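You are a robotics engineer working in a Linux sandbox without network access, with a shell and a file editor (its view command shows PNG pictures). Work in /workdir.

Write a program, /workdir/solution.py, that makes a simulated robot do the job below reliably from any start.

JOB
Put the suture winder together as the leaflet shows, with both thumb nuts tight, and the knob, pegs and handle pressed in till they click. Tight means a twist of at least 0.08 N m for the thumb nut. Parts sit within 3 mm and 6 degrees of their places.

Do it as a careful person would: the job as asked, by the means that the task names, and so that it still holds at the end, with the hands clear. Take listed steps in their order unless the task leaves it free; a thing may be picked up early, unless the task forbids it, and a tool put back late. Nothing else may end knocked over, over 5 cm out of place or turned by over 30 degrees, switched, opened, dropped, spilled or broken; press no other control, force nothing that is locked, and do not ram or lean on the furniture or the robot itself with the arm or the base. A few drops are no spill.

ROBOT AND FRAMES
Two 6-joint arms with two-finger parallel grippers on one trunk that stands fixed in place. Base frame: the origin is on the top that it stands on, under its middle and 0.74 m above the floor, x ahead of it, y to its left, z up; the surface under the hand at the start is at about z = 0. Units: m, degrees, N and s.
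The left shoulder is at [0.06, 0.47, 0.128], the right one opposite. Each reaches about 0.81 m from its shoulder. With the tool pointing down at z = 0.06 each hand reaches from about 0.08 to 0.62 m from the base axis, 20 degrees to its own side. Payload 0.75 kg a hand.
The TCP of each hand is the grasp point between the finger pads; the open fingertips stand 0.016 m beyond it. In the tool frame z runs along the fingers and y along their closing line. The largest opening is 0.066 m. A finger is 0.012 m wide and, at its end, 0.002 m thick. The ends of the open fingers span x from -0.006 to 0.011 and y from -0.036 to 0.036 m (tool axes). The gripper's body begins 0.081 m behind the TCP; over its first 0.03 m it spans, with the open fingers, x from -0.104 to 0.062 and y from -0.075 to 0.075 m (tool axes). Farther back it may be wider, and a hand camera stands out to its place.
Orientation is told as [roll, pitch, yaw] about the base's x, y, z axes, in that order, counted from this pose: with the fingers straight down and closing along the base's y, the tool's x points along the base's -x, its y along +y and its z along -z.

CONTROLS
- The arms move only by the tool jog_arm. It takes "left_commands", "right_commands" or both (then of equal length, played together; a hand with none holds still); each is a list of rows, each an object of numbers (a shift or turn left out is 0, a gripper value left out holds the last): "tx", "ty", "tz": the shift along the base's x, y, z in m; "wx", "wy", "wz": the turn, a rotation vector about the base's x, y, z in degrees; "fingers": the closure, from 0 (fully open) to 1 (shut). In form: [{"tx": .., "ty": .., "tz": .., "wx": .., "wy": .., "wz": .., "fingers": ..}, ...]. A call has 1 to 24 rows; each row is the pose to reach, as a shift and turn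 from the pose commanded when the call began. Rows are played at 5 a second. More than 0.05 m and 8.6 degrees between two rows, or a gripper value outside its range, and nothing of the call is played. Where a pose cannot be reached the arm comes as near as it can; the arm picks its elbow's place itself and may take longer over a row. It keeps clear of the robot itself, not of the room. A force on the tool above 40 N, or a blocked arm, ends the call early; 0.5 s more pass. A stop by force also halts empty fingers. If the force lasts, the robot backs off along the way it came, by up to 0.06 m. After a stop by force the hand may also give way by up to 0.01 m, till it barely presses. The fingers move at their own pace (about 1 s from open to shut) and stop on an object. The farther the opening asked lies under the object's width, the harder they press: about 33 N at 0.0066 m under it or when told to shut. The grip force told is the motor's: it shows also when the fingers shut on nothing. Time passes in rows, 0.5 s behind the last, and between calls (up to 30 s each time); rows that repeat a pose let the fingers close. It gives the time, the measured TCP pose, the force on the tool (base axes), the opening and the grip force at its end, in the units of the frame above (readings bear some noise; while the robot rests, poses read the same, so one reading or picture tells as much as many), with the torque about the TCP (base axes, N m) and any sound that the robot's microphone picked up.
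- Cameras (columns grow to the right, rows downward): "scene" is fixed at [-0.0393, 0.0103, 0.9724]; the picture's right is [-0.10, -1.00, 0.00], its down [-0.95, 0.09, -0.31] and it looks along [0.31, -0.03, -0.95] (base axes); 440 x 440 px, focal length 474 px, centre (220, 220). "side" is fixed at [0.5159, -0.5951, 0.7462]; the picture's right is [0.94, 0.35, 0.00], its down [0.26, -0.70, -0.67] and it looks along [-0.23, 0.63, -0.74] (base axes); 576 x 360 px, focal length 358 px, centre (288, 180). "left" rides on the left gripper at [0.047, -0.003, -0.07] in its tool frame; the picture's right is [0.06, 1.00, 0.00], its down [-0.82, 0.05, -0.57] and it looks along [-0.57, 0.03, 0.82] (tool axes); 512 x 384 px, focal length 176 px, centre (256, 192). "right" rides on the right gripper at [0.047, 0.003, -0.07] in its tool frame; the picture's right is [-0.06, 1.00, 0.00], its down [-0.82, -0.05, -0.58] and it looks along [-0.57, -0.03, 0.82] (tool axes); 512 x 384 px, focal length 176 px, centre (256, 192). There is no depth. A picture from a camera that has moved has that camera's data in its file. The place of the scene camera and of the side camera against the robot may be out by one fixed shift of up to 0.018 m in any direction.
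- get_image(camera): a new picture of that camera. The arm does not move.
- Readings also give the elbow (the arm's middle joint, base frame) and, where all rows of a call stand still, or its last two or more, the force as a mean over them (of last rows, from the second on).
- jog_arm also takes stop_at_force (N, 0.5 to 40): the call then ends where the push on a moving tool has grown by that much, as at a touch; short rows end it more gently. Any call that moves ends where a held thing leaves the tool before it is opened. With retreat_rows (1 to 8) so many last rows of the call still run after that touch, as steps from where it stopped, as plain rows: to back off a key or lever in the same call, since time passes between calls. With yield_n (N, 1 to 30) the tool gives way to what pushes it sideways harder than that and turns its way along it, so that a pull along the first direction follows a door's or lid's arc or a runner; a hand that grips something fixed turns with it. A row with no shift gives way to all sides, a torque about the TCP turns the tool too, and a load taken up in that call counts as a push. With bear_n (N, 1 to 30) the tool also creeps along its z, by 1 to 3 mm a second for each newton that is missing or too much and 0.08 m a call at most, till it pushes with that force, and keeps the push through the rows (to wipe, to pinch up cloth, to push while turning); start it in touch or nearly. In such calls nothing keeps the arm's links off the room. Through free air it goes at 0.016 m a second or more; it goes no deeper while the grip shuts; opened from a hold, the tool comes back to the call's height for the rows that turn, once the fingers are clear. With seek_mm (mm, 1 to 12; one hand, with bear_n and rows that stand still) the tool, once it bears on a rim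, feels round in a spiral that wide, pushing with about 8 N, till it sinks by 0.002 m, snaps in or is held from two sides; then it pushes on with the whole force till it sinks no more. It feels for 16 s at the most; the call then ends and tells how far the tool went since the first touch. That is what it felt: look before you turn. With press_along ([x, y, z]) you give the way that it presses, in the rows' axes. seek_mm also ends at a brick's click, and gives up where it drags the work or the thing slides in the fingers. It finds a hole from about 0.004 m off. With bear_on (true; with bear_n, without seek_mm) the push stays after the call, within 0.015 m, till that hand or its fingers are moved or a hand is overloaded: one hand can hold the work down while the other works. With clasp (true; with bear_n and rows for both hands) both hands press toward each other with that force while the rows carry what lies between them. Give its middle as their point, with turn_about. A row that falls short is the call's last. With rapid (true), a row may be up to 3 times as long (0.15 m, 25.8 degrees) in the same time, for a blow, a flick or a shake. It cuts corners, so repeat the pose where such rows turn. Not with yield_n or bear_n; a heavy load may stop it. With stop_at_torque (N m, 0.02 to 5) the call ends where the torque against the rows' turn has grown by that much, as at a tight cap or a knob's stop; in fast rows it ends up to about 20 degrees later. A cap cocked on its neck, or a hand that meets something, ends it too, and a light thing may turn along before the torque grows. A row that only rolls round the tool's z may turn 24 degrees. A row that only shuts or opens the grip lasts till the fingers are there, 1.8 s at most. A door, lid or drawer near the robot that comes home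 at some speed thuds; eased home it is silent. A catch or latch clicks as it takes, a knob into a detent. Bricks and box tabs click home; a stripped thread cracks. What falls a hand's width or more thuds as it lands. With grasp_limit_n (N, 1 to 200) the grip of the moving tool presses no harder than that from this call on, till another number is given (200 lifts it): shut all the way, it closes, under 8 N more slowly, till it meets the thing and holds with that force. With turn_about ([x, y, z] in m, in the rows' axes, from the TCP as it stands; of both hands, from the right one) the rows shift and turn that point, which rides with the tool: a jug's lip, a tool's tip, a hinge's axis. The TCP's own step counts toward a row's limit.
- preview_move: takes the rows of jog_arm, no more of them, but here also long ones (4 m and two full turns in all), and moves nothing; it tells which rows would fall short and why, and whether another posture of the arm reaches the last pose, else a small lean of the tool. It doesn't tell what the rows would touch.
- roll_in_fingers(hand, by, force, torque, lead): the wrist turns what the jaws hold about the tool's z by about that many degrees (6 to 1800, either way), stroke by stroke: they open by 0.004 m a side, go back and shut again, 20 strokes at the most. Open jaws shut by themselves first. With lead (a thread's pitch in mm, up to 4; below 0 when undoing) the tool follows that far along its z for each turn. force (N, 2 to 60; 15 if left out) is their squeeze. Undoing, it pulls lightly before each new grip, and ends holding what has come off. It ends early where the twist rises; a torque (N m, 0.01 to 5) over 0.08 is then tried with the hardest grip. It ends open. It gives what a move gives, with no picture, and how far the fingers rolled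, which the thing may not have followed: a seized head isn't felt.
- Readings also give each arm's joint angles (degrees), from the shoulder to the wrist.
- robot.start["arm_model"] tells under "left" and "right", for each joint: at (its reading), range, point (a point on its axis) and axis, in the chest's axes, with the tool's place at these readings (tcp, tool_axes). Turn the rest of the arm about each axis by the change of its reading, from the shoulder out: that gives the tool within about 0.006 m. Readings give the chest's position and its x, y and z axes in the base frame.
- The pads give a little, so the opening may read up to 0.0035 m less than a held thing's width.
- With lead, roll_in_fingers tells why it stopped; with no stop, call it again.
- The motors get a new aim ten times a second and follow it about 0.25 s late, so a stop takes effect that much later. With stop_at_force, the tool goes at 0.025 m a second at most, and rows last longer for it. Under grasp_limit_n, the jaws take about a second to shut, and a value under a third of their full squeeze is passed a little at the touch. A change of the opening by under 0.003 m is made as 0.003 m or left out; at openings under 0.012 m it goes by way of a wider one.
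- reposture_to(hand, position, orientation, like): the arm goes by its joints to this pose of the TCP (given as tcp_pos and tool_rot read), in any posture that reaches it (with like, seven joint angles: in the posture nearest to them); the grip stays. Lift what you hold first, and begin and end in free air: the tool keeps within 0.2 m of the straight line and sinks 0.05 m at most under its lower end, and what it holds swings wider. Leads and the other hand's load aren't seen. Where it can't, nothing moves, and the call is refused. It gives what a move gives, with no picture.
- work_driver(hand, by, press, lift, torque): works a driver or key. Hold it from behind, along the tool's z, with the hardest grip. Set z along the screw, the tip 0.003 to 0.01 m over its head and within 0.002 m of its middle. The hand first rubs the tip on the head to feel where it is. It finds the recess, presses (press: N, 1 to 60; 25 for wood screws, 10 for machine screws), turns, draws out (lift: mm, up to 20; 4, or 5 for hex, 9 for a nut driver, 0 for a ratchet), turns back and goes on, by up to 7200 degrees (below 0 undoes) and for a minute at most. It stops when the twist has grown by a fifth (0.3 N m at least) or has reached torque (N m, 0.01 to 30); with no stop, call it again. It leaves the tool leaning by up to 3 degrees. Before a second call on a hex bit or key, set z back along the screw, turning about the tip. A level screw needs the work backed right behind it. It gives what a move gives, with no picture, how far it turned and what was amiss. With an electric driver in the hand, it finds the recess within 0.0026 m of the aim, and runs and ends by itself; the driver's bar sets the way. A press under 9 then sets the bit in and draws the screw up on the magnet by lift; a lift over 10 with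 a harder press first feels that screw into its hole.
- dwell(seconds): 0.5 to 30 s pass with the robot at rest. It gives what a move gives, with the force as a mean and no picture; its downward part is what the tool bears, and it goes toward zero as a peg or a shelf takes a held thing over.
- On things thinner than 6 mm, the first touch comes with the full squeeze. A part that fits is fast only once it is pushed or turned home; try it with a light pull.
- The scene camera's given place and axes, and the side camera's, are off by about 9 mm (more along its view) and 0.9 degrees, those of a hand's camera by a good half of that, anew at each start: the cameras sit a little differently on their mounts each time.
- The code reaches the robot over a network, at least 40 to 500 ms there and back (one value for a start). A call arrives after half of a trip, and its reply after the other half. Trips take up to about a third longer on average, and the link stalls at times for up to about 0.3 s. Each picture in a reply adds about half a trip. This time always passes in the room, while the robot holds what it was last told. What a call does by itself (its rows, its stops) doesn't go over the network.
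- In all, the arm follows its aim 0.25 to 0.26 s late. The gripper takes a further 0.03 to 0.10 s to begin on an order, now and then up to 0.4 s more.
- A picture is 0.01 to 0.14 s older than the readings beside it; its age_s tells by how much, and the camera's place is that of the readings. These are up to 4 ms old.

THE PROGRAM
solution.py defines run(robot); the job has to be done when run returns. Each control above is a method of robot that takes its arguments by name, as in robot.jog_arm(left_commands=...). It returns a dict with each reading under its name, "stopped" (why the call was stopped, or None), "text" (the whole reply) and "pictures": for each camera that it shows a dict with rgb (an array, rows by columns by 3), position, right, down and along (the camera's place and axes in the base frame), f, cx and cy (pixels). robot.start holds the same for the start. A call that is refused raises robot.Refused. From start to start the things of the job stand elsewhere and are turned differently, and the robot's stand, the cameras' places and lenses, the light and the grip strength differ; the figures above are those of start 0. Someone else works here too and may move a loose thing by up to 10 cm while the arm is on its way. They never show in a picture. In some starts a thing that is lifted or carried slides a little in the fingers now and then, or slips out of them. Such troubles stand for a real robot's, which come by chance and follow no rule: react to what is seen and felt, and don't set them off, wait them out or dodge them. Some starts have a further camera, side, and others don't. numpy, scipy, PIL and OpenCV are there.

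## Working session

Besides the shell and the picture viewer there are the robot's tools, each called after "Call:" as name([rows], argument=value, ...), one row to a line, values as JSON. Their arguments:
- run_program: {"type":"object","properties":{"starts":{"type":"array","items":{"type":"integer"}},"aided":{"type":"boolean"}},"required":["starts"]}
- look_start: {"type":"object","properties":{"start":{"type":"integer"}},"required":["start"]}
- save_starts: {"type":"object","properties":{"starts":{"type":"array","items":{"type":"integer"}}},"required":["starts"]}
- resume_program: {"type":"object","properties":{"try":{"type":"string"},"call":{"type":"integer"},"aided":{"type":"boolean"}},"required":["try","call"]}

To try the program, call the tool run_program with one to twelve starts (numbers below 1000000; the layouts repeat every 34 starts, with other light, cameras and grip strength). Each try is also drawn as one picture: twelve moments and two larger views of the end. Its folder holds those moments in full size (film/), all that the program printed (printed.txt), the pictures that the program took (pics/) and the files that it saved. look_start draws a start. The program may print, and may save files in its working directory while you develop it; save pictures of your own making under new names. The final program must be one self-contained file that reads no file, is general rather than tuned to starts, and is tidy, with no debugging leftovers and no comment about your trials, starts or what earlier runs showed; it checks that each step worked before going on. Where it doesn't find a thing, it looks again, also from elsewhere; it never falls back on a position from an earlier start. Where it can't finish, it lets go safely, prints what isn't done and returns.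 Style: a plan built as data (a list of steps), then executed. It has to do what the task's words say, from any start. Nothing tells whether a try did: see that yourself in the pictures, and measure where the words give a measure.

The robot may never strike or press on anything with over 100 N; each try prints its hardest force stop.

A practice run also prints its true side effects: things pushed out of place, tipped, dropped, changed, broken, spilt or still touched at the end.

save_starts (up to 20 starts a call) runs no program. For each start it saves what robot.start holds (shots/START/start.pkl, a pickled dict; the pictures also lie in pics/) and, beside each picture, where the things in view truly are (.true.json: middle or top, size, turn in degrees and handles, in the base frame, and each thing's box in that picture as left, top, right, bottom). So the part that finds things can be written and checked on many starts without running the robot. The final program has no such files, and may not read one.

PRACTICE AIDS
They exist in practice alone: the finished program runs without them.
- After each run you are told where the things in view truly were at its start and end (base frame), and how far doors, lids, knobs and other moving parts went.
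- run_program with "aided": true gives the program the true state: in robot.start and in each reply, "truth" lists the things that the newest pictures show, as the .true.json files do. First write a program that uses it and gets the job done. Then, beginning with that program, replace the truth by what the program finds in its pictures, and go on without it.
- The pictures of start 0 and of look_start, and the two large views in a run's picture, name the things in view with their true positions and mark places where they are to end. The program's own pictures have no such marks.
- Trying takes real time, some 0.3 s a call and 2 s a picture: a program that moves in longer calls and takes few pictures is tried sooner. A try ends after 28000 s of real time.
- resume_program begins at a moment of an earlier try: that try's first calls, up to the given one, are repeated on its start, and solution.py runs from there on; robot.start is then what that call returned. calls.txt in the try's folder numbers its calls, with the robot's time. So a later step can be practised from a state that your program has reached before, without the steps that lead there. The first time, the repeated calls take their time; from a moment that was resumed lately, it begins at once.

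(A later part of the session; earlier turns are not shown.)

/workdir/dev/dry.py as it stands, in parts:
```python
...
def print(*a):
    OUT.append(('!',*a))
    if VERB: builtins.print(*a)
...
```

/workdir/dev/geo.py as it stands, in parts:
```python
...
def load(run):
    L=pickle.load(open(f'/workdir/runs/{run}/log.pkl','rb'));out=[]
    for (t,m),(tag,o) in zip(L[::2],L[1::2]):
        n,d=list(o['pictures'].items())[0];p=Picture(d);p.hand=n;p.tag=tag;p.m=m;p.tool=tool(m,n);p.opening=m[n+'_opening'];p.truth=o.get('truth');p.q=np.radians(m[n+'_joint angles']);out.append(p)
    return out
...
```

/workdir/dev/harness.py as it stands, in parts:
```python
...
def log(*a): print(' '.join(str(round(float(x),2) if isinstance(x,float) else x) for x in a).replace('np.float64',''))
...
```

```bash
cd /workdir && cat src/f_belief.py src/i_grip.py && cat dev/opts.py | head -120
```

```text
# ---------------------------------------------------------------- where everything is believed to be

class Belief:
    """A Kalman filter over the arms' joint errors, the cameras' mounts and the things' poses."""

    def __init__(self):
        self.unknowns, self.covariance = [], np.zeros((0, 0))

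    def add(self, unknown, covariance):
        unknown.slot = slice(len(self.covariance), len(self.covariance) + 6)
        self.unknowns.append(unknown)
        self.covariance = np.pad(self.covariance, (0, 6))
        self.reset(unknown, covariance)

    def reset(self, unknown, covariance, kept=0.0):
        """Scales down what is known of one unknown and adds new doubt."""
        self.covariance[unknown.slot] *= kept
        self.covariance[:, unknown.slot] *= kept
        self.covariance[unknown.slot, unknown.slot] += covariance

    def sensitivity(self, node, viewer):
        """Change of a node's pose in the viewer's axes with every unknown."""
        origin = node.frame()[:3, 3]
        return both(viewer.frame()[:3, :3].T) @ (node.motion(origin) - viewer.motion(origin))

    def doubt(self, node, viewer):
        slopes = self.sensitivity(node, viewer)
        return slopes @ self.covariance @ slopes.T

    def update(self, node, viewer, found, noise=spread_of(0.1, 0.05)):
        slopes = self.sensitivity(node, viewer)
        shared = self.covariance @ slopes.T
        gain = shared @ np.linalg.inv(np.eye(6) + found.information @ (slopes @ shared + noise))
        self.covariance -= gain @ found.information @ shared.T
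        self.covariance = (self.covariance + self.covariance.T) / 2
        step = gain @ found.pull
        for unknown in self.unknowns:
            unknown.correct(step[unknown.slot])


class JointErrors:
    def __init__(self, belief, covariance):
        self.angles = np.zeros(6)
        belief.add(self, covariance)

    def correct(self, step):
        self.angles += step


class Node:
    """A pose relative to a parent: another node, an arm's tool, or None for the robot's base frame."""

    def __init__(self, belief, parent, local, covariance):
        self.belief, self.parent, self.local = belief, parent, local
        belief.add(self, covariance)

    def parent_frame(self):
        return self.parent.frame() if self.parent else np.eye(4)

    def frame(self):
        return self.parent_frame() @ self.local

    def correct(self, step):
        self.local = nudged(self.local, step)

    def motion(self, point):
        """Shift of a point that rides with this node, and the node's turn, for each unknown."""
        out = self.parent.motion(point) if self.parent else np.zeros((6, len(self.belief.covariance)))
        out[:, self.slot] += self.own_motion(point, self.parent_frame())
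        return out

    def own_motion(self, point, parent_frame):
        lever = np.eye(6)
        lever[:3, 3:] = -crossing(point - (parent_frame @ self.local)[:3, 3])
        return lever @ both(parent_frame[:3, :3])


class Thing(Node):
    def __init__(self, belief, name, kind):
        super().__init__(belief, None, np.eye(4), np.zeros((6, 6)))
        self.name, self.kind, self.looks, self.letdowns = name, kind, 0, []
        self.known, self.ends_known, self.seat = False, False, None
        self.reversible = kind in ("roller", "nut", "peg")

    @property
    def shape(self):
        return SHAPES[self.kind]

    def middle(self):
        return carry(self.frame(), self.shape.middle)

    def end_for_end(self, frame):
        return frame @ pose(2 * self.shape.middle, rx(np.pi))

    def letdowns_at(self, frame):
        """How often a hand has set out for the thing at about this pose since it was last taken."""
        return sum(norm(carry(frame, self.shape.middle) - spot) < 0.016 for spot in self.letdowns)

    def put(self, parent, frame, covariance):
        """Takes the thing to be at frame and to go with parent; the doubt is in the parent's axes."""
        self.parent, self.known = parent, True
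        self.local = inverse(self.parent_frame()) @ frame
        self.belief.reset(self, np.zeros((6, 6)))
        self.loosen(covariance)

    def loosen(self, covariance):
        """Adds doubt about the thing's middle and about its turn round that."""
        lever = np.eye(6)
        lever[:3, 3:] = crossing(self.local[:3, :3] @ self.shape.middle)
        self.belief.reset(self, lever @ covariance @ lever.T, kept=1.0)

    def points(self):
        return carry(self.frame(), self.shape.skin(0.008 if self.kind == "leaflet" else 0.003)[0])


# ---------------------------------------------------------------- choosing how to hold a part

@dataclass(eq=False)
class Grip:
    """A part's pose in the tool's axes, and its width between the fingers."""
    hold: np.ndarray
    width: float


def grips(height, width, slants, depth=None, step=360):
    """Grips over a part's diameter, with its axis slanted against the fingers.

    The middles of the fingertips stand at `height` on the axis, or beside it so that they reach `depth` past it.
    """
    found = []
    for slant in sorted({sign * slant * DEG for slant in slants for sign in (-1, 1)}):
        beside = 0 if depth is None else np.sign(slant) * (depth - 5 * abs(np.cos(slant)))
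        hold = pose(FINGERTIP, ry(slant) @ TOOL_DOWN) @ at_mm(-beside, 0, -height)
        found += [Grip(hold @ spin, width * MM) for spin in spins(step)]
    return found


def end_grips(length, depth):
    """Grips from end to end of a part, with the fingertips `depth` past its axis."""
    return [Grip(at_mm(3, 0, 16 - depth, rx(side * 90 * DEG)) @ at_mm(0, 0, -length / 2), length * MM)
            for side in (-1, 1)]


# Grips for fitting a part, and further ones that only do for moving it to where it can be taken anew.
GRIPS = {
    "reel": end_grips(21, -27),
    "axle": grips(61.5, 24, (40, 50, 60, 70), depth=3) + grips(63.5, 24, (80, 90), depth=3),
    "knob": grips(8.5, 24, (40, 50, 60, 70, 85), depth=4.5),
    "roller": grips(4, 24, (0, 15)) + grips(5.5, 24, (30, 45)),
    "winding wheel": grips(18, 26, (0, 15, 30), step=20),
    "crank wheel": grips(18, 26, (0, 15, 30), step=20),
    "nut": grips(4.5, 22, (0, 15, 30, 45)),
    "peg": grips(22, 7, (0, 15), depth=5) + grips(26, 7, (30, 45), depth=5) + grips(36, 7, (45, 55), depth=2.5),
    "handle": grips(26, 16, (45, 52, 60, 85), depth=5.5) + grips(33, 16, (45, 52, 60), depth=5.5),
}
SPARE_GRIPS = {
    "reel": end_grips(21, -34),
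    "axle": grips(61, 24, (0, 20, 105, 120, 135), depth=2.5) + grips(40, 7.8, (60, 75, 90, 105, 120), depth=2.5),
    "knob": grips(8.5, 24, (0, 20, 100, 120, 140, 160, 180), depth=3) + end_grips(18, 1),
    "roller": grips(10, 24, range(0, 181, 20), depth=5) + end_grips(20, -5),
    "winding wheel": grips(21, 26, (20, 45), depth=2, step=20),
    "crank wheel": grips(21, 26, (20, 45), depth=2, step=20),
    "nut": grips(6, 22, range(0, 181, 20), depth=4) + end_grips(12, -4),
    "peg": [grip for height in (12, 31, 50) for grip in grips(height, 7, range(50, 131, 20), depth=2.3)],
    "handle": grips(28, 16, range(45, 136, 15), depth=3) + end_grips(44, 3.5),
}
NUT_MIDDLE = np.array([0, 0, 11]) * MM
SCREWING = {tilt: Grip(pose(NUT_MIDDLE, ry(tilt * DEG) @ TOOL_DOWN) @ at_mm(0, 0, -7.5), 22 * MM)
            for tilt in range(-16, 17, 4)}
TURNS = {kind: spins({"winding wheel": 180, "crank wheel": 360}.get(kind, 10)) for kind in GRIPS}


def strain(postures, tools):
    """How awkward postures are: the tool far from upright, or joints near their limits."""
    near = np.exp(-np.minimum(postures - LOWEST, HIGHEST - postures).clip(0) / (10 * DEG)) @ [1, 1, 2, 1, 1, 0.5]
    return np.arccos(-tools[..., 2, 2].clip(-1, 1)) ** 2 + near + 0.1 * abs(postures[..., 3])


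@dataclass(eq=False)
class Stance:
    """An arm's way to hold a part at a site; `away` leads from there to where the hand hovers."""
    arm: Arm
    grip: Grip
    tool: np.ndarray
    away: np.ndarray
    opening: float
    cost: float

    def hover(self):
        return backward(self.arm.hand, shifted(self.tool, self.away))


NO_STANCE = Stance(None, None, None, None, 0.0, np.inf)


class Site:
    """Where a part is to be taken or left, with the obstacles for each arm that may do it.

    The open fingers need `slack` on each side. `away` leads to where the hand hovers: a shift, or a distance back
    along the fingers.
    """

    def __init__(self, kind, frame, obstacles, slack, away):
        self.kind, self.frame, self.obstacles, self.slack, self.away = kind, frame, obstacles, slack, away
        self.choices, self.best = functools.cache(self.choices), functools.cache(self.best)

    def raised(self, height):
        return Site(self.kind, shifted(self.frame, height * EZ), self.obstacles, self.slack, self.away)

    def choices(self, arm, grip):
        """Tool poses, ways out, postures and costs for each turn round the part's axis, whatever is in the way."""
        tools = self.frame @ TURNS[self.kind] @ inverse(grip.hold)
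        aways = -self.away * tools[:, :3, 2] if np.isscalar(self.away) else np.tile(self.away, (len(tools), 1))
        postures = backward(arm.hand, shifted(tools[:, None], aways[:, None] * np.c_[[0, 0.3, 0.65, 1]]))
        usable = (leeway(postures).min(1) > 2 * DEG) & (abs(np.diff(postures, axis=1)).max((1, 2)) < 0.6)
        return tools, aways, postures, np.where(usable, strain(postures, tools[:, None]).mean(1), np.inf)

    def bound(self, arm, grip):
        return self.choices(arm, grip)[3].min()

    def best(self, arm, grip):
        tools, aways, postures, costs = self.choices(arm, grip)
        opening = min(grip.width + 2 * self.slack, FULL_OPENING)
        balls, obstacles, best = hand_balls(opening), self.obstacles[arm], NO_STANCE
        for k in np.argsort(costs):
            if costs[k] + 0.1 >= best.cost:
                break
            middles, radii = arm_balls(arm.hand, postures[k], balls)
            fingers = radii < 0.011
            far = obstacles.gaps(middles[:, ~fingers], radii[~fingers]).min()
            if far < 3 * MM:
                continue
            shut = carry(tools[k], hand_balls(grip.width)[fingers[:len(balls)], :3])
            near = obstacles.gaps(np.stack([shut, *middles[:2, fingers]]), radii[fingers]).min()
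            cost = costs[k] + 1.5 * np.exp(-near / (2 * MM)) + 3 * np.exp(-far / (5 * MM))
            if near > 0.3 * MM and cost < best.cost:
                best = Stance(arm, grip, tools[k], aways[k], opening, cost)
        return best

    def stances(self, grips):
        """The best stance for each arm and grip that has one, the cheapest first."""
        found = (self.best(arm, grip) for arm in self.obstacles for grip in grips)
        return sorted((stance for stance in found if stance is not NO_STANCE), key=lambda stance: stance.cost)

    def match(self, stances, worst=np.inf):
        """The easiest carry between here and one of some stances elsewhere: its cost and its two stances."""
        best = (np.inf, None, None)
        for there in stances:
            choice = (there.arm, there.grip)
            if there.cost < worst and there.arm in self.obstacles and there.cost + self.bound(*choice) < worst:
                if there.cost + self.best(*choice).cost < worst:
                    worst = there.cost + self.best(*choice).cost
                    best = (worst, self.best(*choice), there)
        return best
# fault injection by start number
FAULTS=eval(open('/workdir/dev/faults.txt').read()).get(start_no(),{})
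if 'only' in FAULTS: PLAN=tuple(p for p in PLAN if p[1] in FAULTS['only'] and (p[0]!='tighten' or FAULTS.get('tighten')))
def drop(self,thing):
    arm=thing.parent;print('The fault: dropping',thing.name,(thing.middle()/MM).round());arm.set_fingers(min(arm.opening+12*MM,FULL_OPENING));arm.check_hold({'stopped':'left the tool'})
_pick=Hands.pick_up
def pick(self,thing,stance):
    _pick(self,thing,stance)
    if FAULTS.get(thing.name)=='lift':
        del FAULTS[thing.name];stance.arm.slide(shifted(stance.arm.frame(),[.004,.008,0]));drop(self,thing)
Hands.pick_up=pick
BIAS={}
_home=Fitter.home
def home(self,thing):
    f,s=_home(self,thing);return shifted(f,BIAS.get(thing.name,np.zeros(3))),s
Fitter.home=home
_line=Fitter.line_up
def line(self,thing,offset=0.0):
    f=FAULTS.pop(thing.name,'') if FAULTS.get(thing.name) not in('lift','carry') else ''
    if f=='hover':
        a=thing.parent;a.slide(shifted(a.frame(),[-.008,-.008,.012]));drop(self,thing)
    if isinstance(f,tuple):
        ang=np.random.default_rng(start_no()+len(thing.name)).uniform(0,6.3);BIAS[thing.name]=rz(ang)@[f[0]*MM,0,0];log('fault',thing.name,BIAS[thing.name]/MM,f[1])
    out=_line(self,thing,offset)
    if isinstance(f,tuple):
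        thing.put(thing.parent,shifted(thing.frame(),-f[1]*MM*EZ),IN_FINGERS);out=shifted(out,f[1]*MM*EZ)
    return out
Fitter.line_up=line
_sq=Fitter.square_up
def sq(self,thing): BIAS.pop(thing.name,0);_sq(self,thing)
Fitter.square_up=sq
_press=Fitter.press
def press(self,thing):
    if thing.name in FAULTS.get('jam',[]):
        FAULTS['jam'].remove(thing.name);log('fault jam [] ');return False
    return _press(self,thing)
Fitter.press=press
_follow2=Arm.follow
def follow2(self,postures,pace=.04,opening=None,learn=True):
    t=self.held
    if t and FAULTS.get(t.name)=='carry' and pace>.025 and norm(t.middle()[:2]-forward(self.hand,np.atleast_2d(postures)[-1])[:2,3])>.05:
        del FAULTS[t.name];way=np.vstack([self.posture(),postures]);way=np.vstack([np.linspace(a,b,30) for a,b in zip(way,way[1:])])
        P=forward(self.hand,way)[:,:3,3];s=np.r_[0,np.cumsum(norm_of(np.diff(P,axis=0)))]
        u=np.random.default_rng(start_no()*31+len(t.name)).uniform(.35,1);k=max(1,int(np.searchsorted(s,u*s[-1])))
        _follow2(self,way[1:k+1],pace,None,False);at=t.middle();self.set_fingers(min(self.opening+12*MM,FULL_OPENING));self.robot.dwell(seconds=1.0)
        T=[x for x in self.robot.get_image(camera='scene').get('truth',[]) if KIND[x['name']]==t.kind]
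        x=min(T,key=lambda x:norm(np.array(x['centre'])-at)) if T else None;B=inverse(LAST['w'].things['base'].frame())
        print('The fault: dropping',t.name,(carry(B,at)/MM).round(),'->',x and ((carry(B,x['centre'])/MM).round(),(np.array(x['centre'])/MM).round(),x['tilt']))
        self.check_hold({'stopped':'left the tool'})
    return _follow2(self,postures,pace,opening,learn)
Arm.follow=follow2
_fetch=Hands.fetch
def fetch2(self,thing,target):
    if FAULTS.get(thing.name)=='flip':
        del FAULTS[thing.name];print('The fault: flipping',thing.name);thing.put(None,thing.end_for_end(thing.frame()),AT_REST);thing.reversible=False
        out=_fetch(self,thing,target);thing.reversible=True;return out
    return _fetch(self,thing,target)
Hands.fetch=fetch2
_gauge=Fitter.gauge
def gauge2(self,nut,arm):
    h=_gauge(self,nut,arm);T=[(x['centre'][2],x['tilt']) for x in self.world.robot.last.get('truth',[]) if x['name']=='thumb nut' and norm(np.array(x['centre'])-nut.middle())<.02];log('   true',T);return h
Fitter.gauge=gauge2

_sq2=Fitter.square_up
def sq2(self,thing):
    _sq2(self,thing)
    if thing.name in FAULTS.get('askew',{}):
        ang=FAULTS['askew'].pop(thing.name)*DEG;arm=thing.parent;W=self.things[thing.seat.host].frame();print('The fault: askew',thing.name,round(ang/DEG))
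        arm.follow(backward(arm.hand,W@pose(rotation=rz(np.linspace(0,ang,6)[1:]))@inverse(W)@arm.frame()),0.003,learn=False)
Fitter.square_up=sq2
```

```bash
cd /workdir && grep -n "NESTS" src/*.py | cut -c1-200 && grep -n -A8 "^NESTS" src/*.py | cut -c1-200; grep -l "didn't shut squarely" runs/0[45]*/dev.txt | head -20; grep -h "didn't shut squarely" runs/0[45]*/dev.txt | cut -c1-100 | sort | uniq -c | sort -rn | head
```

```text
src/h2_find.py:47:NESTS = {
src/h2_find.py:223:        guests = {other.kind for other in self.sought if NESTS.get(other.kind, ("",))[0] == thing.name}
src/h2_find.py:224:        nested = [score for kind in guests for score, _ in self.tried(kind, frame @ np.array(NESTS[kind][1]), 0)]
src/h2_find.py:271:        host, nests = NESTS.get(thing.kind, ("base", []))
src/h3_eyes.py:144:        hosts, shots = [self.things[NESTS[thing.kind][0]]] if thing.kind in NESTS else [], []
src/h2_find.py:47:NESTS = {
src/h2_find.py-48-    "reel": ("rest", [at_mm(-10.5, 40, 54.5, ry(90 * DEG))]),
src/h2_find.py-49-    "axle": ("rest", [at_mm(9, -50, 21.8, ry(-90 * DEG))]),
src/h2_find.py-50-    "knob": ("rest", [at_mm(40.2, -48.8, 21.5, ry(90 * DEG))]),
src/h2_find.py-51-    "peg": ("block", [at_mm(x, 0, 7) for x in BLOCK_HOLES]),
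src/h2_find.py-52-}
src/h2_find.py-53-KEY_HOLES = {"winding wheel": np.array([(-PEG_CIRCLE, 0, 13), (PEG_CIRCLE, 0, 13)]) * MM,
src/h2_find.py-54-             "crank wheel": np.array([(HANDLE_CIRCLE, 0, 13)]) * MM}
src/h2_find.py-55-
runs/040_start65/dev.txt
runs/052_start2/dev.txt
runs/053_start5/dev.txt
runs/057_start75/dev.txt
runs/057_start89/dev.txt
runs/058_start13/dev.txt
      3 Mishap with the winding wheel: the fingers didn't shut squarely on the winding wheel.
      2 Mishap with the knob: the fingers didn't shut squarely on the knob.
      2 Mishap with the first nut: the fingers didn't shut squarely on the first nut.
      1 Mishap with the crank wheel: the fingers didn't shut squarely on the crank wheel.
      1 Mishap with the axle: the fingers didn't shut squarely on the axle.
```

Call:
run_program(starts=[13,14,16,17,19,20,21,22,23], aided=true)

```text
start 13: the program ran to its end; ended at 1282 s after 787 calls; force stops 0; side effects: none; picture: runs/059_start13/film.png
truly, at the start (base frame, m): winder base middle [0.401, -0.034, 0.04], turned -95.0 degrees; yellow line reel middle [0.284, 0.228, 0.055], turned -68.0 degrees; reel axle middle [0.206, 0.279, 0.022], turned 172.0 degrees; guide roller middle [0.202, -0.005, 0.01], turned 128.0 degrees; winding wheel middle [0.501, -0.289, 0.014], turned -165.0 degrees; crank wheel middle [0.507, -0.448, 0.014], turned 87.0 degrees; axle knob middle [0.185, 0.207, 0.022], turned 163.0 degrees; thumb nut middle [0.107, -0.248, 0.006], turned 133.0 degrees; thumb nut middle [0.423, -0.324, 0.006], turned -100.0 degrees; winding peg middle [0.317, -0.247, 0.038], turned -86.0 degrees; winding peg middle [0.32, -0.292, 0.038], turned -86.0 degrees; crank handle middle [0.237,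 -0.143, 0.008], turned 66.0 degrees; peg block middle [0.32, -0.292, 0.009], turned -86.0 degrees; spool rest middle [0.246, 0.24, 0.017], turned -107.0 degrees; leaflet middle [0.625, -0.003, 0.133], turned -89.0 degrees
truly, at the end (base frame, m): winder base middle [0.401, -0.034, 0.04], turned -95.0 degrees; yellow line reel middle [0.434, 0.049, 0.061], turned -6.0 degrees; reel axle middle [0.434, 0.051, 0.066], turned -6.0 degrees; guide roller middle [0.352, 0.059, 0.062], turned 123.0 degrees; winding wheel middle [0.364, -0.061, 0.032], turned -96.0 degrees; crank wheel middle [0.405, -0.127, 0.032], turned -97.0 degrees; axle knob middle [0.432, 0.022, 0.066], turned 174.0 degrees; thumb nut middle [0.364, -0.061, 0.053], turned -108.0 degrees; thumb nut middle [0.404, -0.127, 0.053], turned 25.0 degrees; winding peg middle [0.366, -0.032, 0.052], turned -50.0 degrees; winding peg middle [0.361, -0.089, 0.052], turned -87.0 degrees; crank handle middle [0.402, -0.152, 0.043], turned -77.0 degrees; peg block middle [0.319, -0.292, 0.009], turned -87.0 degrees; spool rest middle [0.248, 0.239, 0.017], turned -107.0 degrees
Mishap with the handle: the handle doesn't click.
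The fault: askew handle 6
The fault: askew second peg -6
calls 787 shots 180 real 777 cpu 64

start 14: the program ran to its end; ended at 1158 s after 631 calls; force stops 0; side effects: none; picture: runs/059_start14/film.png
truly, at the start (base frame, m): winder base middle [0.283, -0.052, 0.04], turned 7.0 degrees; yellow line reel middle [0.419, 0.21, 0.055], turned -75.0 degrees; reel axle middle [0.348, 0.27, 0.022], turned 165.0 degrees; guide roller middle [0.396, 0.369, 0.01], turned 175.0 degrees; winding wheel middle [0.426, -0.246, 0.014], turned -106.0 degrees; crank wheel middle [0.129, -0.267, 0.014], turned 12.0 degrees; axle knob middle [0.318, 0.202, 0.022], turned 156.0 degrees; thumb nut middle [0.315, -0.191, 0.006], turned -142.0 degrees; winding peg middle [0.313, -0.258, 0.038], turned -90.0 degrees; winding peg middle [0.312, -0.303, 0.038], turned -90.0 degrees; crank handle middle [0.19, -0.386, 0.008], turned -75.0 degrees; spool rest middle [0.383, 0.227, 0.017], turned -114.0 degrees; leaflet middle [0.62, -0.018, 0.133], turned -90.0 degrees; peg block middle [0.312, -0.303, 0.009], turned -90.0 degrees
truly, at the end (base frame, m): winder base middle [0.283, -0.052, 0.04], turned 7.0 degrees; yellow line reel middle [0.194, -0.037, 0.061], turned -83.0 degrees; reel axle middle [0.193, -0.038, 0.066], turned 97.0 degrees; guide roller middle [0.203, -0.121, 0.062], turned -79.0 degrees; winding wheel middle [0.317, -0.083, 0.032], turned 10.0 degrees; crank wheel middle [0.374, -0.03, 0.032], turned 6.0 degrees; axle knob middle [0.222, -0.035, 0.066], turned -83.0 degrees; thumb nut middle [0.317, -0.083, 0.053], turned -158.0 degrees; thumb nut middle [0.374, -0.029, 0.053], turned -32.0 degrees; winding peg middle [0.346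, -0.079, 0.052], turned -143.0 degrees; winding peg middle [0.289, -0.088, 0.052], turned -177.0 degrees; crank handle middle [0.399, -0.027, 0.043], turned -77.0 degrees; peg block middle [0.312, -0.304, 0.009], turned -91.0 degrees; spool rest middle [0.382, 0.227, 0.017], turned -114.0 degrees
Mishap with the second nut: the second nut slipped out of the right hand.
The fault: askew handle -4
The fault: askew second peg 6
Mishap with the second peg: the right arm fell short.
calls 631 shots 140 real 677 cpu 89

start 16: the program ran to its end; ended at 1124 s after 594 calls; force stops 0; side effects: none; picture: runs/059_start16/film.png
truly, at the start (base frame, m): winder base middle [0.271, -0.015, 0.04], turned -90.0 degrees; yellow line reel middle [0.359, 0.275, 0.055], turned -51.0 degrees; reel axle middle [0.269, 0.3, 0.022], turned -171.0 degrees; guide roller middle [0.172, 0.261, 0.01], turned 95.0 degrees; winding wheel middle [0.07, -0.104, 0.014], turned -175.0 degrees; crank wheel middle [0.056, -0.322, 0.014], turned -30.0 degrees; axle knob middle [0.271, 0.226, 0.022], turned 180.0 degrees; thumb nut middle [0.388, -0.064, 0.006], turned -44.0 degrees; thumb nut middle [0.307, -0.273, 0.006], turned 8.0 degrees; winding peg middle [0.207, -0.271, 0.038], turned -70.0 degrees; winding peg middle [0.222, -0.313, 0.038], turned -70.0 degrees; crank handle middle [0.514, -0.352, 0.008], turned -51.0 degrees; leaflet middle [0.523, -0.018, 0.133], turned -90.0 degrees; spool rest middle [0.319, 0.275, 0.017], turned -90.0 degrees; peg block middle [0.222, -0.313, 0.009], turned -70.0 degrees
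truly, at the end (base frame, m): winder base middle [0.271, -0.015, 0.04], turned -90.0 degrees; yellow line reel middle [0.297, 0.071, 0.061], turned 0.0 degrees; reel axle middle [0.296, 0.073, 0.066], turned 0.0 degrees; guide roller middle [0.213, 0.073, 0.062], turned -4.0 degrees; winding wheel middle [0.236, -0.045, 0.032], turned -89.0 degrees; crank wheel middle [0.283, -0.107, 0.032], turned -91.0 degrees; axle knob middle [0.296, 0.044, 0.066], turned 180.0 degrees; thumb nut middle [0.283, -0.107, 0.053], turned -89.0 degrees; thumb nut middle [0.236, -0.045, 0.053], turned 123.0 degrees; winding peg middle [0.237, -0.075, 0.052], turned -170.0 degrees; winding peg middle [0.235, -0.016, 0.052], turned 86.0 degrees; crank handle middle [0.282, -0.132, 0.043], turned -79.0 degrees; peg block middle [0.222, -0.311, 0.009], turned -70.0 degrees; spool rest middle [0.323, 0.276, 0.017], turned -89.0 degrees
Mishap with the second nut: the second nut isn't where it was seen.
The fault: askew handle 6
The fault: askew second peg -9
calls 594 shots 135 real 630 cpu 60

start 17: the program ran to its end; ended at 1162 s after 631 calls; force stops 0; side effects: none; picture: runs/059_start17/film.png
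truly, at the start (base frame, m): winder base middle [0.263, -0.04, 0.04], turned 7.0 degrees; yellow line reel middle [0.367, 0.22, 0.055], turned -47.0 degrees; reel axle middle [0.275, 0.239, 0.022], turned -167.0 degrees; guide roller middle [0.446, -0.038, 0.01], turned 171.0 degrees; winding wheel middle [0.391, -0.205, 0.014], turned -166.0 degrees; crank wheel middle [0.077, -0.253, 0.014], turned 20.0 degrees; axle knob middle [0.282, 0.165, 0.022], turned -176.0 degrees; thumb nut middle [0.341, -0.293, 0.006], turned -90.0 degrees; thumb nut middle [0.198, -0.234, 0.006], turned -140.0 degrees; winding peg middle [0.262, -0.263, 0.038], turned -93.0 degrees; winding peg middle [0.26, -0.308, 0.038], turned -93.0 degrees; crank handle middle [0.537, -0.283, 0.008], turned -37.0 degrees; peg block middle [0.26, -0.308, 0.009], turned -93.0 degrees; spool rest middle [0.327, 0.217, 0.017], turned -86.0 degrees; leaflet middle [0.582, -0.015, 0.133], turned -90.0 degrees
truly, at the end (base frame, m): winder base middle [0.263, -0.04, 0.04], turned 7.0 degrees; yellow line reel middle [0.173, -0.025, 0.061], turned 97.0 degrees; reel axle middle [0.171, -0.026, 0.066], turned 97.0 degrees; guide roller middle [0.183, -0.108, 0.062], turned -101.0 degrees; winding wheel middle [0.297, -0.071, 0.032], turned -174.0 degrees; crank wheel middle [0.354, -0.017, 0.032], turned 7.0 degrees; axle knob middle [0.201, -0.023, 0.066], turned -83.0 degrees; thumb nut middle [0.353, -0.016, 0.053], turned -146.0 degrees; thumb nut middle [0.297, -0.071, 0.053], turned -68.0 degrees; winding peg middle [0.268, -0.074, 0.052], turned -132.0 degrees; winding peg middle [0.326, -0.068, 0.052], turned 170.0 degrees; crank handle middle [0.378, -0.013, 0.043], turned -57.0 degrees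; peg block middle [0.259, -0.307, 0.009], turned -93.0 degrees; spool rest middle [0.328, 0.217, 0.017], turned -86.0 degrees
The fault: askew handle 6
The fault: askew second peg -9
calls 631 shots 139 real 641 cpu 58

start 19: the program ran to its end; ended at 1054 s after 642 calls; force stops 0; side effects: none; picture: runs/059_start19/film.png
truly, at the start (base frame, m): winder base middle [0.32, 0.013, 0.04], turned -104.0 degrees; yellow line reel middle [0.383, 0.295, 0.055], turned -64.0 degrees; reel axle middle [0.301, 0.339, 0.022], turned 176.0 degrees; guide roller middle [0.154, 0.215, 0.01], turned 11.0 degrees; winding wheel middle [0.432, -0.294, 0.014], turned -7.0 degrees; crank wheel middle [0.401, -0.46, 0.014], turned -119.0 degrees; axle knob middle [0.286, 0.266, 0.022], turned 167.0 degrees; thumb nut middle [0.17, -0.253, 0.006], turned -34.0 degrees; thumb nut middle [0.16, -0.329, 0.006], turned -109.0 degrees; winding peg middle [0.317, -0.224, 0.038], turned -88.0 degrees; winding peg middle [0.318, -0.269, 0.038], turned -88.0 degrees; crank handle middle [0.632, -0.266, 0.008], turned 34.0 degrees; leaflet middle [0.6, -0.007, 0.133], turned -80.0 degrees; peg block middle [0.318, -0.269, 0.009], turned -88.0 degrees; spool rest middle [0.344, 0.304, 0.017], turned -103.0 degrees
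truly, at the end (base frame, m): winder base middle [0.32, 0.013, 0.04], turned -104.0 degrees; yellow line reel middle [0.366, 0.092, 0.061], turned -14.0 degrees; reel axle middle [0.366, 0.094, 0.066], turned -14.0 degrees; guide roller middle [0.285, 0.112, 0.062], turned 66.0 degrees; winding wheel middle [0.279, -0.007, 0.032], turned -103.0 degrees; crank wheel middle [0.31, -0.079, 0.032], turned -102.0 degrees; axle knob middle [0.359, 0.065, 0.066], turned 166.0 degrees; thumb nut middle [0.279, -0.008, 0.053], turned 92.0 degrees; thumb nut middle [0.31, -0.079, 0.053], turned 29.0 degrees; winding peg middle [0.273, -0.036, 0.052], turned -66.0 degrees; winding peg middle [0.286, 0.021, 0.053], turned -102.0 degrees; crank handle middle [0.305, -0.104, 0.043], turned -36.0 degrees; spool rest middle [0.344, 0.304, 0.017], turned -103.0 degrees; peg block middle [0.315, -0.268, 0.009], turned -90.0 degrees
Mishap with the winding wheel: the winding wheel slipped out of the right hand.
The fault: askew handle 6
The fault: askew second peg -6
Mishap with the second peg: the right arm fell short.
calls 642 shots 151 real 623 cpu 88

start 20: the program ran to its end; ended at 1081 s after 625 calls; force stops 0; side effects: none; picture: runs/059_start20/film.png
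truly, at the start (base frame, m): winder base middle [0.222, -0.046, 0.04], turned -160.0 degrees; yellow line reel middle [0.284, 0.272, 0.055], turned -35.0 degrees; reel axle middle [0.19, 0.273, 0.022], turned -155.0 degrees; guide roller middle [0.324, 0.118, 0.01], turned 125.0 degrees; winding wheel middle [0.437, -0.251, 0.014], turned -31.0 degrees; crank wheel middle [0.545, -0.408, 0.014], turned 48.0 degrees; axle knob middle [0.212, 0.201, 0.022], turned -164.0 degrees; thumb nut middle [0.194, -0.351, 0.006], turned 121.0 degrees; thumb nut middle [0.411, -0.341, 0.006], turned 152.0 degrees; winding peg middle [0.328, -0.269, 0.038], turned -88.0 degrees; winding peg middle [0.33, -0.314, 0.038], turned -88.0 degrees; crank handle middle [0.548, -0.267, 0.008], turned -76.0 degrees; spool rest middle [0.245, 0.262, 0.017], turned -74.0 degrees; peg block middle [0.33, -0.314, 0.009], turned -88.0 degrees; leaflet middle [0.625, -0.011, 0.133], turned -88.0 degrees
truly, at the end (base frame, m): winder base middle [0.222, -0.046, 0.04], turned -160.0 degrees; yellow line reel middle [0.313, -0.039, 0.061], turned 110.0 degrees; reel axle middle [0.315, -0.039, 0.066], turned -70.0 degrees; guide roller middle [0.286, 0.038, 0.062], turned 52.0 degrees; winding wheel middle [0.182, -0.022, 0.032], turned 20.0 degrees; crank wheel middle [0.139, -0.087, 0.032], turned -162.0 degrees; axle knob middle [0.287, -0.049, 0.066], turned -70.0 degrees; thumb nut middle [0.182, -0.023, 0.053], turned -62.0 degrees; thumb nut middle [0.139, -0.088, 0.053], turned 134.0 degrees; winding peg middle [0.155, -0.032, 0.052], turned -118.0 degrees; winding peg middle [0.21, -0.013, 0.053], turned -173.0 degrees; crank handle middle [0.116, -0.095, 0.043], turned -151.0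 degrees; peg block middle [0.33, -0.315, 0.009], turned -88.0 degrees; spool rest middle [0.243, 0.261, 0.017], turned -73.0 degrees
The fault: askew handle -6
The fault: askew second peg 9
calls 625 shots 138 real 636 cpu 63

start 21: the program ran to its end; ended at 1387 s after 790 calls; force stops 0; side effects: none; picture: runs/059_start21/film.png
truly, at the start (base frame, m): winder base middle [0.368, 0.005, 0.04], turned -93.0 degrees; yellow line reel middle [0.361, 0.275, 0.055], turned -68.0 degrees; reel axle middle [0.282, 0.326, 0.022], turned 172.0 degrees; guide roller middle [0.105, 0.059, 0.01], turned 71.0 degrees; winding wheel middle [0.14, -0.232, 0.014], turned -41.0 degrees; crank wheel middle [0.392, -0.304, 0.014], turned 96.0 degrees; axle knob middle [0.262, 0.254, 0.022], turned 163.0 degrees; thumb nut middle [0.193, 0.12, 0.006], turned 113.0 degrees; thumb nut middle [0.216, 0.027, 0.006], turned -87.0 degrees; winding peg middle [0.287, -0.194, 0.038], turned -101.0 degrees; winding peg middle [0.278, -0.238, 0.038], turned -101.0 degrees; crank handle middle [0.259, -0.422, 0.008], turned -123.0 degrees; peg block middle [0.278, -0.238, 0.009], turned -101.0 degrees; spool rest middle [0.323, 0.286, 0.017], turned -107.0 degrees; leaflet middle [0.575, 0.007, 0.133], turned -89.0 degrees
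truly, at the end (base frame, m): winder base middle [0.368, 0.005, 0.04], turned -93.0 degrees; yellow line reel middle [0.398, 0.091, 0.061], turned 178.0 degrees; reel axle middle [0.397, 0.093, 0.066], turned -2.0 degrees; guide roller middle [0.315, 0.096, 0.062], turned -52.0 degrees; winding wheel middle [0.332, -0.023, 0.032], turned 89.0 degrees; crank wheel middle [0.376, -0.088, 0.032], turned -91.0 degrees; axle knob middle [0.396, 0.064, 0.066], turned 178.0 degrees; thumb nut middle [0.332, -0.023, 0.053], turned -38.0 degrees; thumb nut middle [0.376, -0.088, 0.053], turned -106.0 degrees; winding peg middle [0.332, 0.007, 0.052], turned -37.0 degrees; winding peg middle [0.332, -0.052, 0.052], turned -78.0 degrees; crank handle middle [0.375, -0.113, 0.043], turned -82.0 degrees; spool rest middle [0.32, 0.292, 0.017], turned -106.0 degrees; peg block middle [0.278, -0.238, 0.009], turned -102.0 degrees
Mishap with the reel: the reel sticks.
Mishap with the reel: the reel sticks.
Mishap with the axle: the axle slipped out of the left hand.
Mishap with the axle: the fingers didn't shut squarely on the axle.
Mishap with the axle: the fingers didn't shut squarely on the axle.
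Mishap with the axle: the axle slipped out of the left hand.
Mishap with the axle: the fingers didn't shut squarely on the axle.
The fault: askew handle 4
The fault: askew second peg 6
calls 790 shots 183 real 808 cpu 117

start 22: the program ran to its end; ended at 1269 s after 642 calls; force stops 0; side effects: none; picture: runs/059_start22/film.png
truly, at the start (base frame, m): winder base middle [0.35, -0.005, 0.04], turned -82.0 degrees; yellow line reel middle [0.419, 0.325, 0.055], turned -45.0 degrees; reel axle middle [0.327, 0.342, 0.022], turned -165.0 degrees; guide roller middle [0.117, 0.148, 0.01], turned 5.0 degrees; winding wheel middle [0.393, -0.246, 0.014], turned 179.0 degrees; crank wheel middle [0.518, -0.374, 0.014], turned 141.0 degrees; axle knob middle [0.335, 0.268, 0.022], turned -174.0 degrees; thumb nut middle [0.463, -0.203, 0.006], turned -100.0 degrees; thumb nut middle [0.331, -0.43, 0.006], turned -66.0 degrees; winding peg middle [0.251, -0.252, 0.038], turned -53.0 degrees; winding peg middle [0.278, -0.288, 0.038], turned -53.0 degrees; crank handle middle [0.153, -0.165, 0.008], turned -136.0 degrees; spool rest middle [0.379, 0.321, 0.017], turned -84.0 degrees; peg block middle [0.278, -0.288, 0.009], turned -53.0 degrees; leaflet middle [0.631, 0.027, 0.133], turned -90.0 degrees
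truly, at the end (base frame, m): winder base middle [0.35, -0.005, 0.04], turned -82.0 degrees; yellow line reel middle [0.363, 0.084, 0.061], turned -172.0 degrees; reel axle middle [0.363, 0.086, 0.066], turned -172.0 degrees; guide roller middle [0.281, 0.074, 0.062], turned 85.0 degrees; winding wheel middle [0.32, -0.039, 0.032], turned 98.0 degrees; crank wheel middle [0.375, -0.095, 0.032], turned -83.0 degrees; axle knob middle [0.367, 0.057, 0.066], turned -172.0 degrees; thumb nut middle [0.374, -0.095, 0.053], turned -4.0 degrees; thumb nut middle [0.32, -0.039, 0.053], turned -22.0 degrees; winding peg middle [0.324, -0.068, 0.052], turned 10.0 degrees; winding peg middle [0.315, -0.01, 0.052], turned 110.0 degrees; crank handle middle [0.377, -0.12, 0.043], turned -75.0 degrees; spool rest middle [0.379, 0.321, 0.017], turned -84.0 degrees; peg block middle [0.278, -0.288, 0.009], turned -53.0 degrees
Mishap with the first nut: the first nut isn't where it was seen.
The fault: askew handle 6
The fault: askew second peg 4
calls 642 shots 147 real 731 cpu 83

start 23: the program ran to its end; ended at 1380 s after 725 calls; force stops 0; side effects: none; picture: runs/059_start23/film.png
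truly, at the start (base frame, m): winder base middle [0.409, 0.019, 0.04], turned 86.0 degrees; yellow line reel middle [0.424, 0.314, 0.055], turned -53.0 degrees; reel axle middle [0.335, 0.344, 0.022], turned -173.0 degrees; guide roller middle [0.269, -0.053, 0.01], turned -43.0 degrees; winding wheel middle [0.48, -0.238, 0.014], turned -90.0 degrees; crank wheel middle [0.582, -0.308, 0.014], turned 165.0 degrees; axle knob middle [0.334, 0.269, 0.022], turned 178.0 degrees; thumb nut middle [0.323, -0.175, 0.006], turned 103.0 degrees; thumb nut middle [0.166, -0.008, 0.006], turned 70.0 degrees; winding peg middle [0.388, -0.295, 0.038], turned -116.0 degrees; winding peg middle [0.369, -0.336, 0.038], turned -116.0 degrees; crank handle middle [0.223, -0.293, 0.008], turned -9.0 degrees; spool rest middle [0.384, 0.316, 0.017], turned -92.0 degrees; peg block middle [0.369, -0.336, 0.009], turned -116.0 degrees; leaflet middle [0.634, -0.014, 0.133], turned -90.0 degrees
truly, at the end (base frame, m): winder base middle [0.409, 0.019, 0.04], turned 86.0 degrees; yellow line reel middle [0.379, -0.066, 0.061], turned -4.0 degrees; reel axle middle [0.378, -0.067, 0.066], turned -4.0 degrees; guide roller middle [0.461, -0.072, 0.062], turned 64.0 degrees; winding wheel middle [0.445, 0.047, 0.032], turned -96.0 degrees; crank wheel middle [0.403, 0.112, 0.032], turned 87.0 degrees; axle knob middle [0.38, -0.038, 0.066], turned 176.0 degrees; thumb nut middle [0.446, 0.046, 0.053], turned -78.0 degrees; thumb nut middle [0.403, 0.112, 0.053], turned -57.0 degrees; winding peg middle [0.442, 0.018, 0.052], turned 130.0 degrees; winding peg middle [0.449, 0.076, 0.052], turned -158.0 degrees; crank handle middle [0.404, 0.137, 0.043], turned 53.0 degrees; peg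 block middle [0.368, -0.335, 0.009], turned -116.0 degrees; spool rest middle [0.384, 0.316, 0.017], turned -92.0 degrees
Mishap with the first nut: the first nut isn't where it was seen.
The fault: askew handle 4
The fault: askew second peg 9
calls 725 shots 157 real 781 cpu 78
```

```bash
cd /workdir && for s in 13 14 16 17 19 20 21 22 23; do echo "== $s"; grep -h "askew\|square up\|fell short" runs/059_start$s/dev.txt | cut -c1-120 | tail -14; done
```

```text
== 13
   square up 10.95
The fault: askew handle 6
   square up 0.23
   square up -0.76
The fault: askew second peg -6
   askew -2.97 ('true', -3.0)
   square up 2.31
   askew -1.01 ('true', -1.0)
   askew 8.5 ('true', 8.0)
   square up -12.87
   askew -0.49 ('true', -2.0)
== 14
   square up -1.92
The fault: askew handle -4
   square up 1.8
   square up 1.47
The fault: askew second peg 6
   askew 4.5 ('true', 4.0)
Mishap with the second peg: the right arm fell short.
   askew -0.0 ('true', 3.0)
   askew -1.0 ('true', -1.0)
== 16
   square up -1.8
The fault: askew handle 6
   square up 0.17
   square up 4.74
The fault: askew second peg -9
   askew -8.0 ('true', -9.0)
   square up 10.68
   askew 2.5 ('true', 1.0)
   askew 8.5 ('true', 7.0)
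   square up -9.45
   askew -1.0 ('true', -1.0)
== 17
   square up 1.12
The fault: askew handle 6
   square up -3.96
   square up -3.31
The fault: askew second peg -9
   askew -9.49 ('true', -9.0)
   square up 8.7
   askew -1.0 ('true', -1.0)
   askew 5.51 ('true', 6.0)
   square up -0.75
   askew -0.5 ('true', 0.0)
== 19
   square up 0.05
The fault: askew handle 6
   square up -0.89
   square up -0.91
The fault: askew second peg -6
   askew -2.5 ('true', -2.0)
Mishap with the second peg: the right arm fell short.
   askew 1.0 ('true', 1.0)
   askew 8.5 ('true', 9.0)
   square up -7.45
   askew 1.0 ('true', 2.0)
== 20
   square up 1.93
The fault: askew handle -6
   square up -2.56
   square up 1.87
The fault: askew second peg 9
   askew 7.01 ('true', 6.0)
   square up -9.17
   askew 1.0 ('true', 0.0)
   askew -5.5 ('true', -5.0)
   square up 3.5
   askew -3.0 ('true', -2.0)
   square up 5.36
   askew -2.0 ('true', -2.0)
== 21
   square up -1.71
The fault: askew handle 4
   square up 2.86
   square up 2.39
The fault: askew second peg 6
   askew 1.99 ('true', 2.0)
   askew 3.51 ('true', 4.0)
   square up -0.99
   askew 4.0 ('true', 4.0)
   square up -1.61
   askew 1.5 ('true', 2.0)
== 22
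   square up -3.48
The fault: askew handle 6
   square up 1.3
   square up 4.9
The fault: askew second peg 4
   askew 3.5 ('true', 3.0)
   square up -4.04
   askew 1.0 ('true', 0.0)
   askew 6.0 ('true', 5.0)
   square up -6.47
   askew -1.0 ('true', -1.0)
== 23
   square up -12.29
The fault: askew handle 4
   square up 2.66
   square up -1.76
The fault: askew second peg 9
   askew 8.53 ('true', 9.0)
   square up -5.66
   askew -2.51 ('true', -2.0)
   askew 4.0 ('true', 3.0)
   square up -2.94
   askew 2.0 ('true', 1.0)
```

```bash
cd /workdir && grep -n "" runs/059_start21/dev.txt | sed -n '/Done: mount the reel/,/Done: mount the axle/p' | cut -c1-200 | head -120
```

```text
93:Done: mount the reel.
94:== mount axle call 152 shot 45 t 312 real 236
95:find axle 1 [(1.87,[286,330,21]),(1.83,[285,330,21])]
96:   seated? [234.96 140.75] 13.87
97:   plan 1.39 left 
98:   shifted rest ((0.43), (0.9)) [ 5.63  0.94 -1.02  0.1  -0.13 -0.44]
99:   reach 0.88 ['rest']
100:   reach 0.83 ['rest']
101:   closed 22.6 25.5
102:   in hand ((0.48), (0.56)) [ 1.1   0.   -0.88  0.   -0.   -0.  ] ['rest']
103:   shifted rest ((0.46), (0.92)) [-2.14 -2.23 -1.79 -0.09  0.11 -0.39]
104:   in hand ((0.57), (0.59)) [ 0.51 -1.48  0.84  0.66  0.19 -4.32] ['base', 'rest']
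105:   shifted axle ((0.59), (0.85)) [ 3.    0.19 -1.05  0.2  -1.5   2.51]
106:   in hand ((0.59), (0.85)) [ 1.37  1.88  0.22  0.48 -0.02 -0.98] ['base', 'rest']
107:   feed short 52.9 off 1.0 F [-7.  7. -0.] op 22.6 
108:   feed short 50.8 off 2.0 F [-11.  11.  -2.] op 22.6 
109:   feed short 49.8 off 1.6 F [-12.  13.  -2.] op 22.6 
110:   feed short 42.4 off 2.4 F [-11.   9.  -1.] op 22.4 
111:Mishap with the axle: the axle slipped out of the left hand.
112:find axle 1 [(1.79,[398,127,67]),(0.46,[395,99,67]),(0.42,[369,122,9])]
113:find axle 1 [(1.65,[400,128,67]),(1.48,[399,127,67]),(1.38,[403,123,23])]
114:   seated? [37.27  0.24] 0.0
115:   reach ((0.4), (0.5)) ['base', 'rest']
116:   reach ((0.36), (0.53)) ['base', 'rest']
117:   closed 0.0 20.1
118:Mishap with the axle: the fingers didn't shut squarely on the axle.
119:find axle 1 [(1.59,[401,131,67]),(1.52,[402,127,67]),(1.24,[414,123,9])]
120:   seated? [40.29  2.46] 0.14
121:   reach ((0.4), (0.45)) ['base', 'rest']
122:   shifted axle ((0.4), (0.6)) [-1.4  -0.46  6.77  3.96  1.8  -1.44]
123:   reach ((0.4), (0.6)) ['base', 'rest']
124:   closed 0.0 19.5
125:Mishap with the axle: the fingers didn't shut squarely on the axle.
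126:find axle 1 [(1.83,[400,128,60]),(1.73,[398,126,67]),(0.6,[402,95,67])]
127:   seated? [38.59  5.17] 4.99
128:   plan 0.59 left 
129:   reach ((0.56), (0.62)) ['base', 'rest']
130:   reach ((0.69), (0.74)) ['base', 'rest']
131:   closed 22.1 25.2
132:Mishap with the axle: the axle slipped out of the left hand.
133:find axle 1 [(1.48,[400,127,67]),(0.99,[402,123,9]),(0.85,[397,-62,23])]
134:find axle 1 [(1.88,[402,127,67]),(1.86,[401,127,67]),(0.63,[400,96,67])]
135:   seated? [36.18  3.52] 0.0
136:   reach ((0.36), (0.43)) ['base', 'rest']
137:   shifted axle ((0.38), (0.59)) [-1.84  0.01  6.81  4.04  1.85 -1.7 ]
138:   reach ((0.38), (0.59)) ['base', 'rest']
139:   closed 0.0 19.3
140:Mishap with the axle: the fingers didn't shut squarely on the axle.
141:find axle 1 [(1.08,[404,202,9]),(0.85,[378,184,9]),(0.82,[385,190,9])]
142:find axle 1 [(0.97,[299,418,9]),(0.87,[384,192,9]),(0.87,[384,192,9])]
143:find axle 1 [(1.13,[398,185,19]),(0.95,[148,229,9]),(0.84,[181,236,9])]
144:find axle 1 [(1.4,[400,182,34]),(0.98,[420,167,9]),(0.87,[399,155,9])]
145:   seated? [124.68   1.55] 90.05
146:   plan 7.57 left detour
147:   reach 0.8 ['base', 'rest']
148:   reach 0.84 ['base', 'rest']
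149:   closed 6.2 24.7
150:   in hand 0.82 [-1.74 -0.31  0.76 -0.66 -1.37  1.07] ['base', 'rest']
151:   put down 1.45
152:   shifted base ((0.39), (0.72)) [ 1.25  2.35  1.86  0.02 -0.27 -0.2 ]
153:   in hand 0.91 [-2.   -0.23  1.71 -0.52 -0.36  1.15] ['base', 'rest']
154:find axle 1 [(1.33,[123,207,9]),(1.29,[126,209,9]),(0.79,[143,249,9])]
155:   plan 0.64 left 
156:   reach 0.81 ['rest']
157:   reach 0.84 ['rest']
158:   closed 22.6 25.3
159:   in hand ((0.68), (0.71)) [-0.83 -0.55 -0.67  0.19  0.9  -1.72] ['rest']
160:   in hand 0.85 [-0.5   0.12 -1.65  0.07  1.88 -0.95] ['base', 'rest']
161:   in hand 0.89 [-0.32  0.66 -2.02 -0.07  2.07 -0.41] ['base', 'rest']
162:   feed short 50.5 off 0.8 F [-9.  9. -2.] op 22.6 
163:   feed short 45.8 off 1.5 F [-7.  7. -2.] op 22.6 
164:   feed short 42.6 off 1.5 F [-9. 10. -3.] op 22.6 
165:   feed short 37.7 off 0.8 F [-10.   9.  -2.] op 22.6 
166:   feed short 32.6 off 1.0 F [-9. 10. -2.] op 22.6 
167:   feed short 28.4 off 1.3 F [-9. 10. -2.] op 22.6 
168:   feed short 22.2 off 1.0 F [-11.   9.  -3.] op 22.6 
169:   feed short 17.6 off 0.9 F [-10.  10.  -3.] op 22.6 
170:   feed short 12.3 off 1.4 F [-11.  11.  -2.] op 22.6 
171:   feed short 7.2 off 1.4 F [-12.  11.  -3.] op 22.6 
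172:   feed short 2.9 off 1.3 F [-10.  12.  -3.] op 22.6 
173:   feed short 1.3 off 1.6 F [-13.  14.  -3.] op 22.6 
174:   feed short 1.3 off 1.9 F [-14.  17.   1.] op 22.6 
175:   feed short 1.1 off 2.4 F [-16.  21.   1.] op 22.6 
176:   seated? [0.23 1.41] 0.11
177:   seated? [0.23 1.41] 0.11
178:Done: mount the axle.
```

```bash
cd /workdir && cat dev/show.py | head -50; python3 - <<'E'
import pickle
L=pickle.load(open('runs/059_start21/log.pkl','rb'))
print(type(L),len(L))
e=L[50]
print(type(e), (e.keys() if isinstance(e,dict) else [type(x) for x in e]))
E
```

```text
# usage: show.py run 'tag:thing:half:index,...' -> tmp/a.png
exec(open('/workdir/dev/lib.py').read());exec(open('/workdir/dev/harness.py').read())
L=pickle.load(open(f'/workdir/runs/{sys.argv[1]}/log.pkl','rb'));ims=[];lab=[];S=L['shots']
if len(sys.argv)<3: print([(i,e[0],e[1][0]) for i,e in enumerate(S)]);sys.exit()
for spec in sys.argv[2].split(','):
    i,name,half,*raw=spec.split(':');half=int(half);w,sh=old_shot(S[int(i)]);t=w.things[name];r=w.outline_fit(sh,t)
    c=sh.picture.project(carry(inverse(sh.frame()),t.middle())).astype(int).clip(half,[512-half,384-half]) if half<192 else np.array([256,192]);z=int(np.ceil(180/half))
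    B=w.bodies(sh);im=draw(sh.picture,B,z,(c[0]-half,c[1]-half,c[0]+half,c[1]+half),[(SHAPES['table'],None)] if raw==['r'] else B if raw==['a'] else [(t.shape,inverse(sh.frame())@t.frame())])
    ims.append(cv2.resize(im,(360,360),interpolation=cv2.INTER_AREA));lab.append(f'{i} {name} '+(f'{r.share:.2f} {r.points}' if r else 'none'))
sheet(ims,'/workdir/tmp/a.png',min(4,len(ims)),lab)
<class 'dict'> 3Traceback (most recent call last):
  File "<stdin>", line 4, in <module>
KeyError: 50
```

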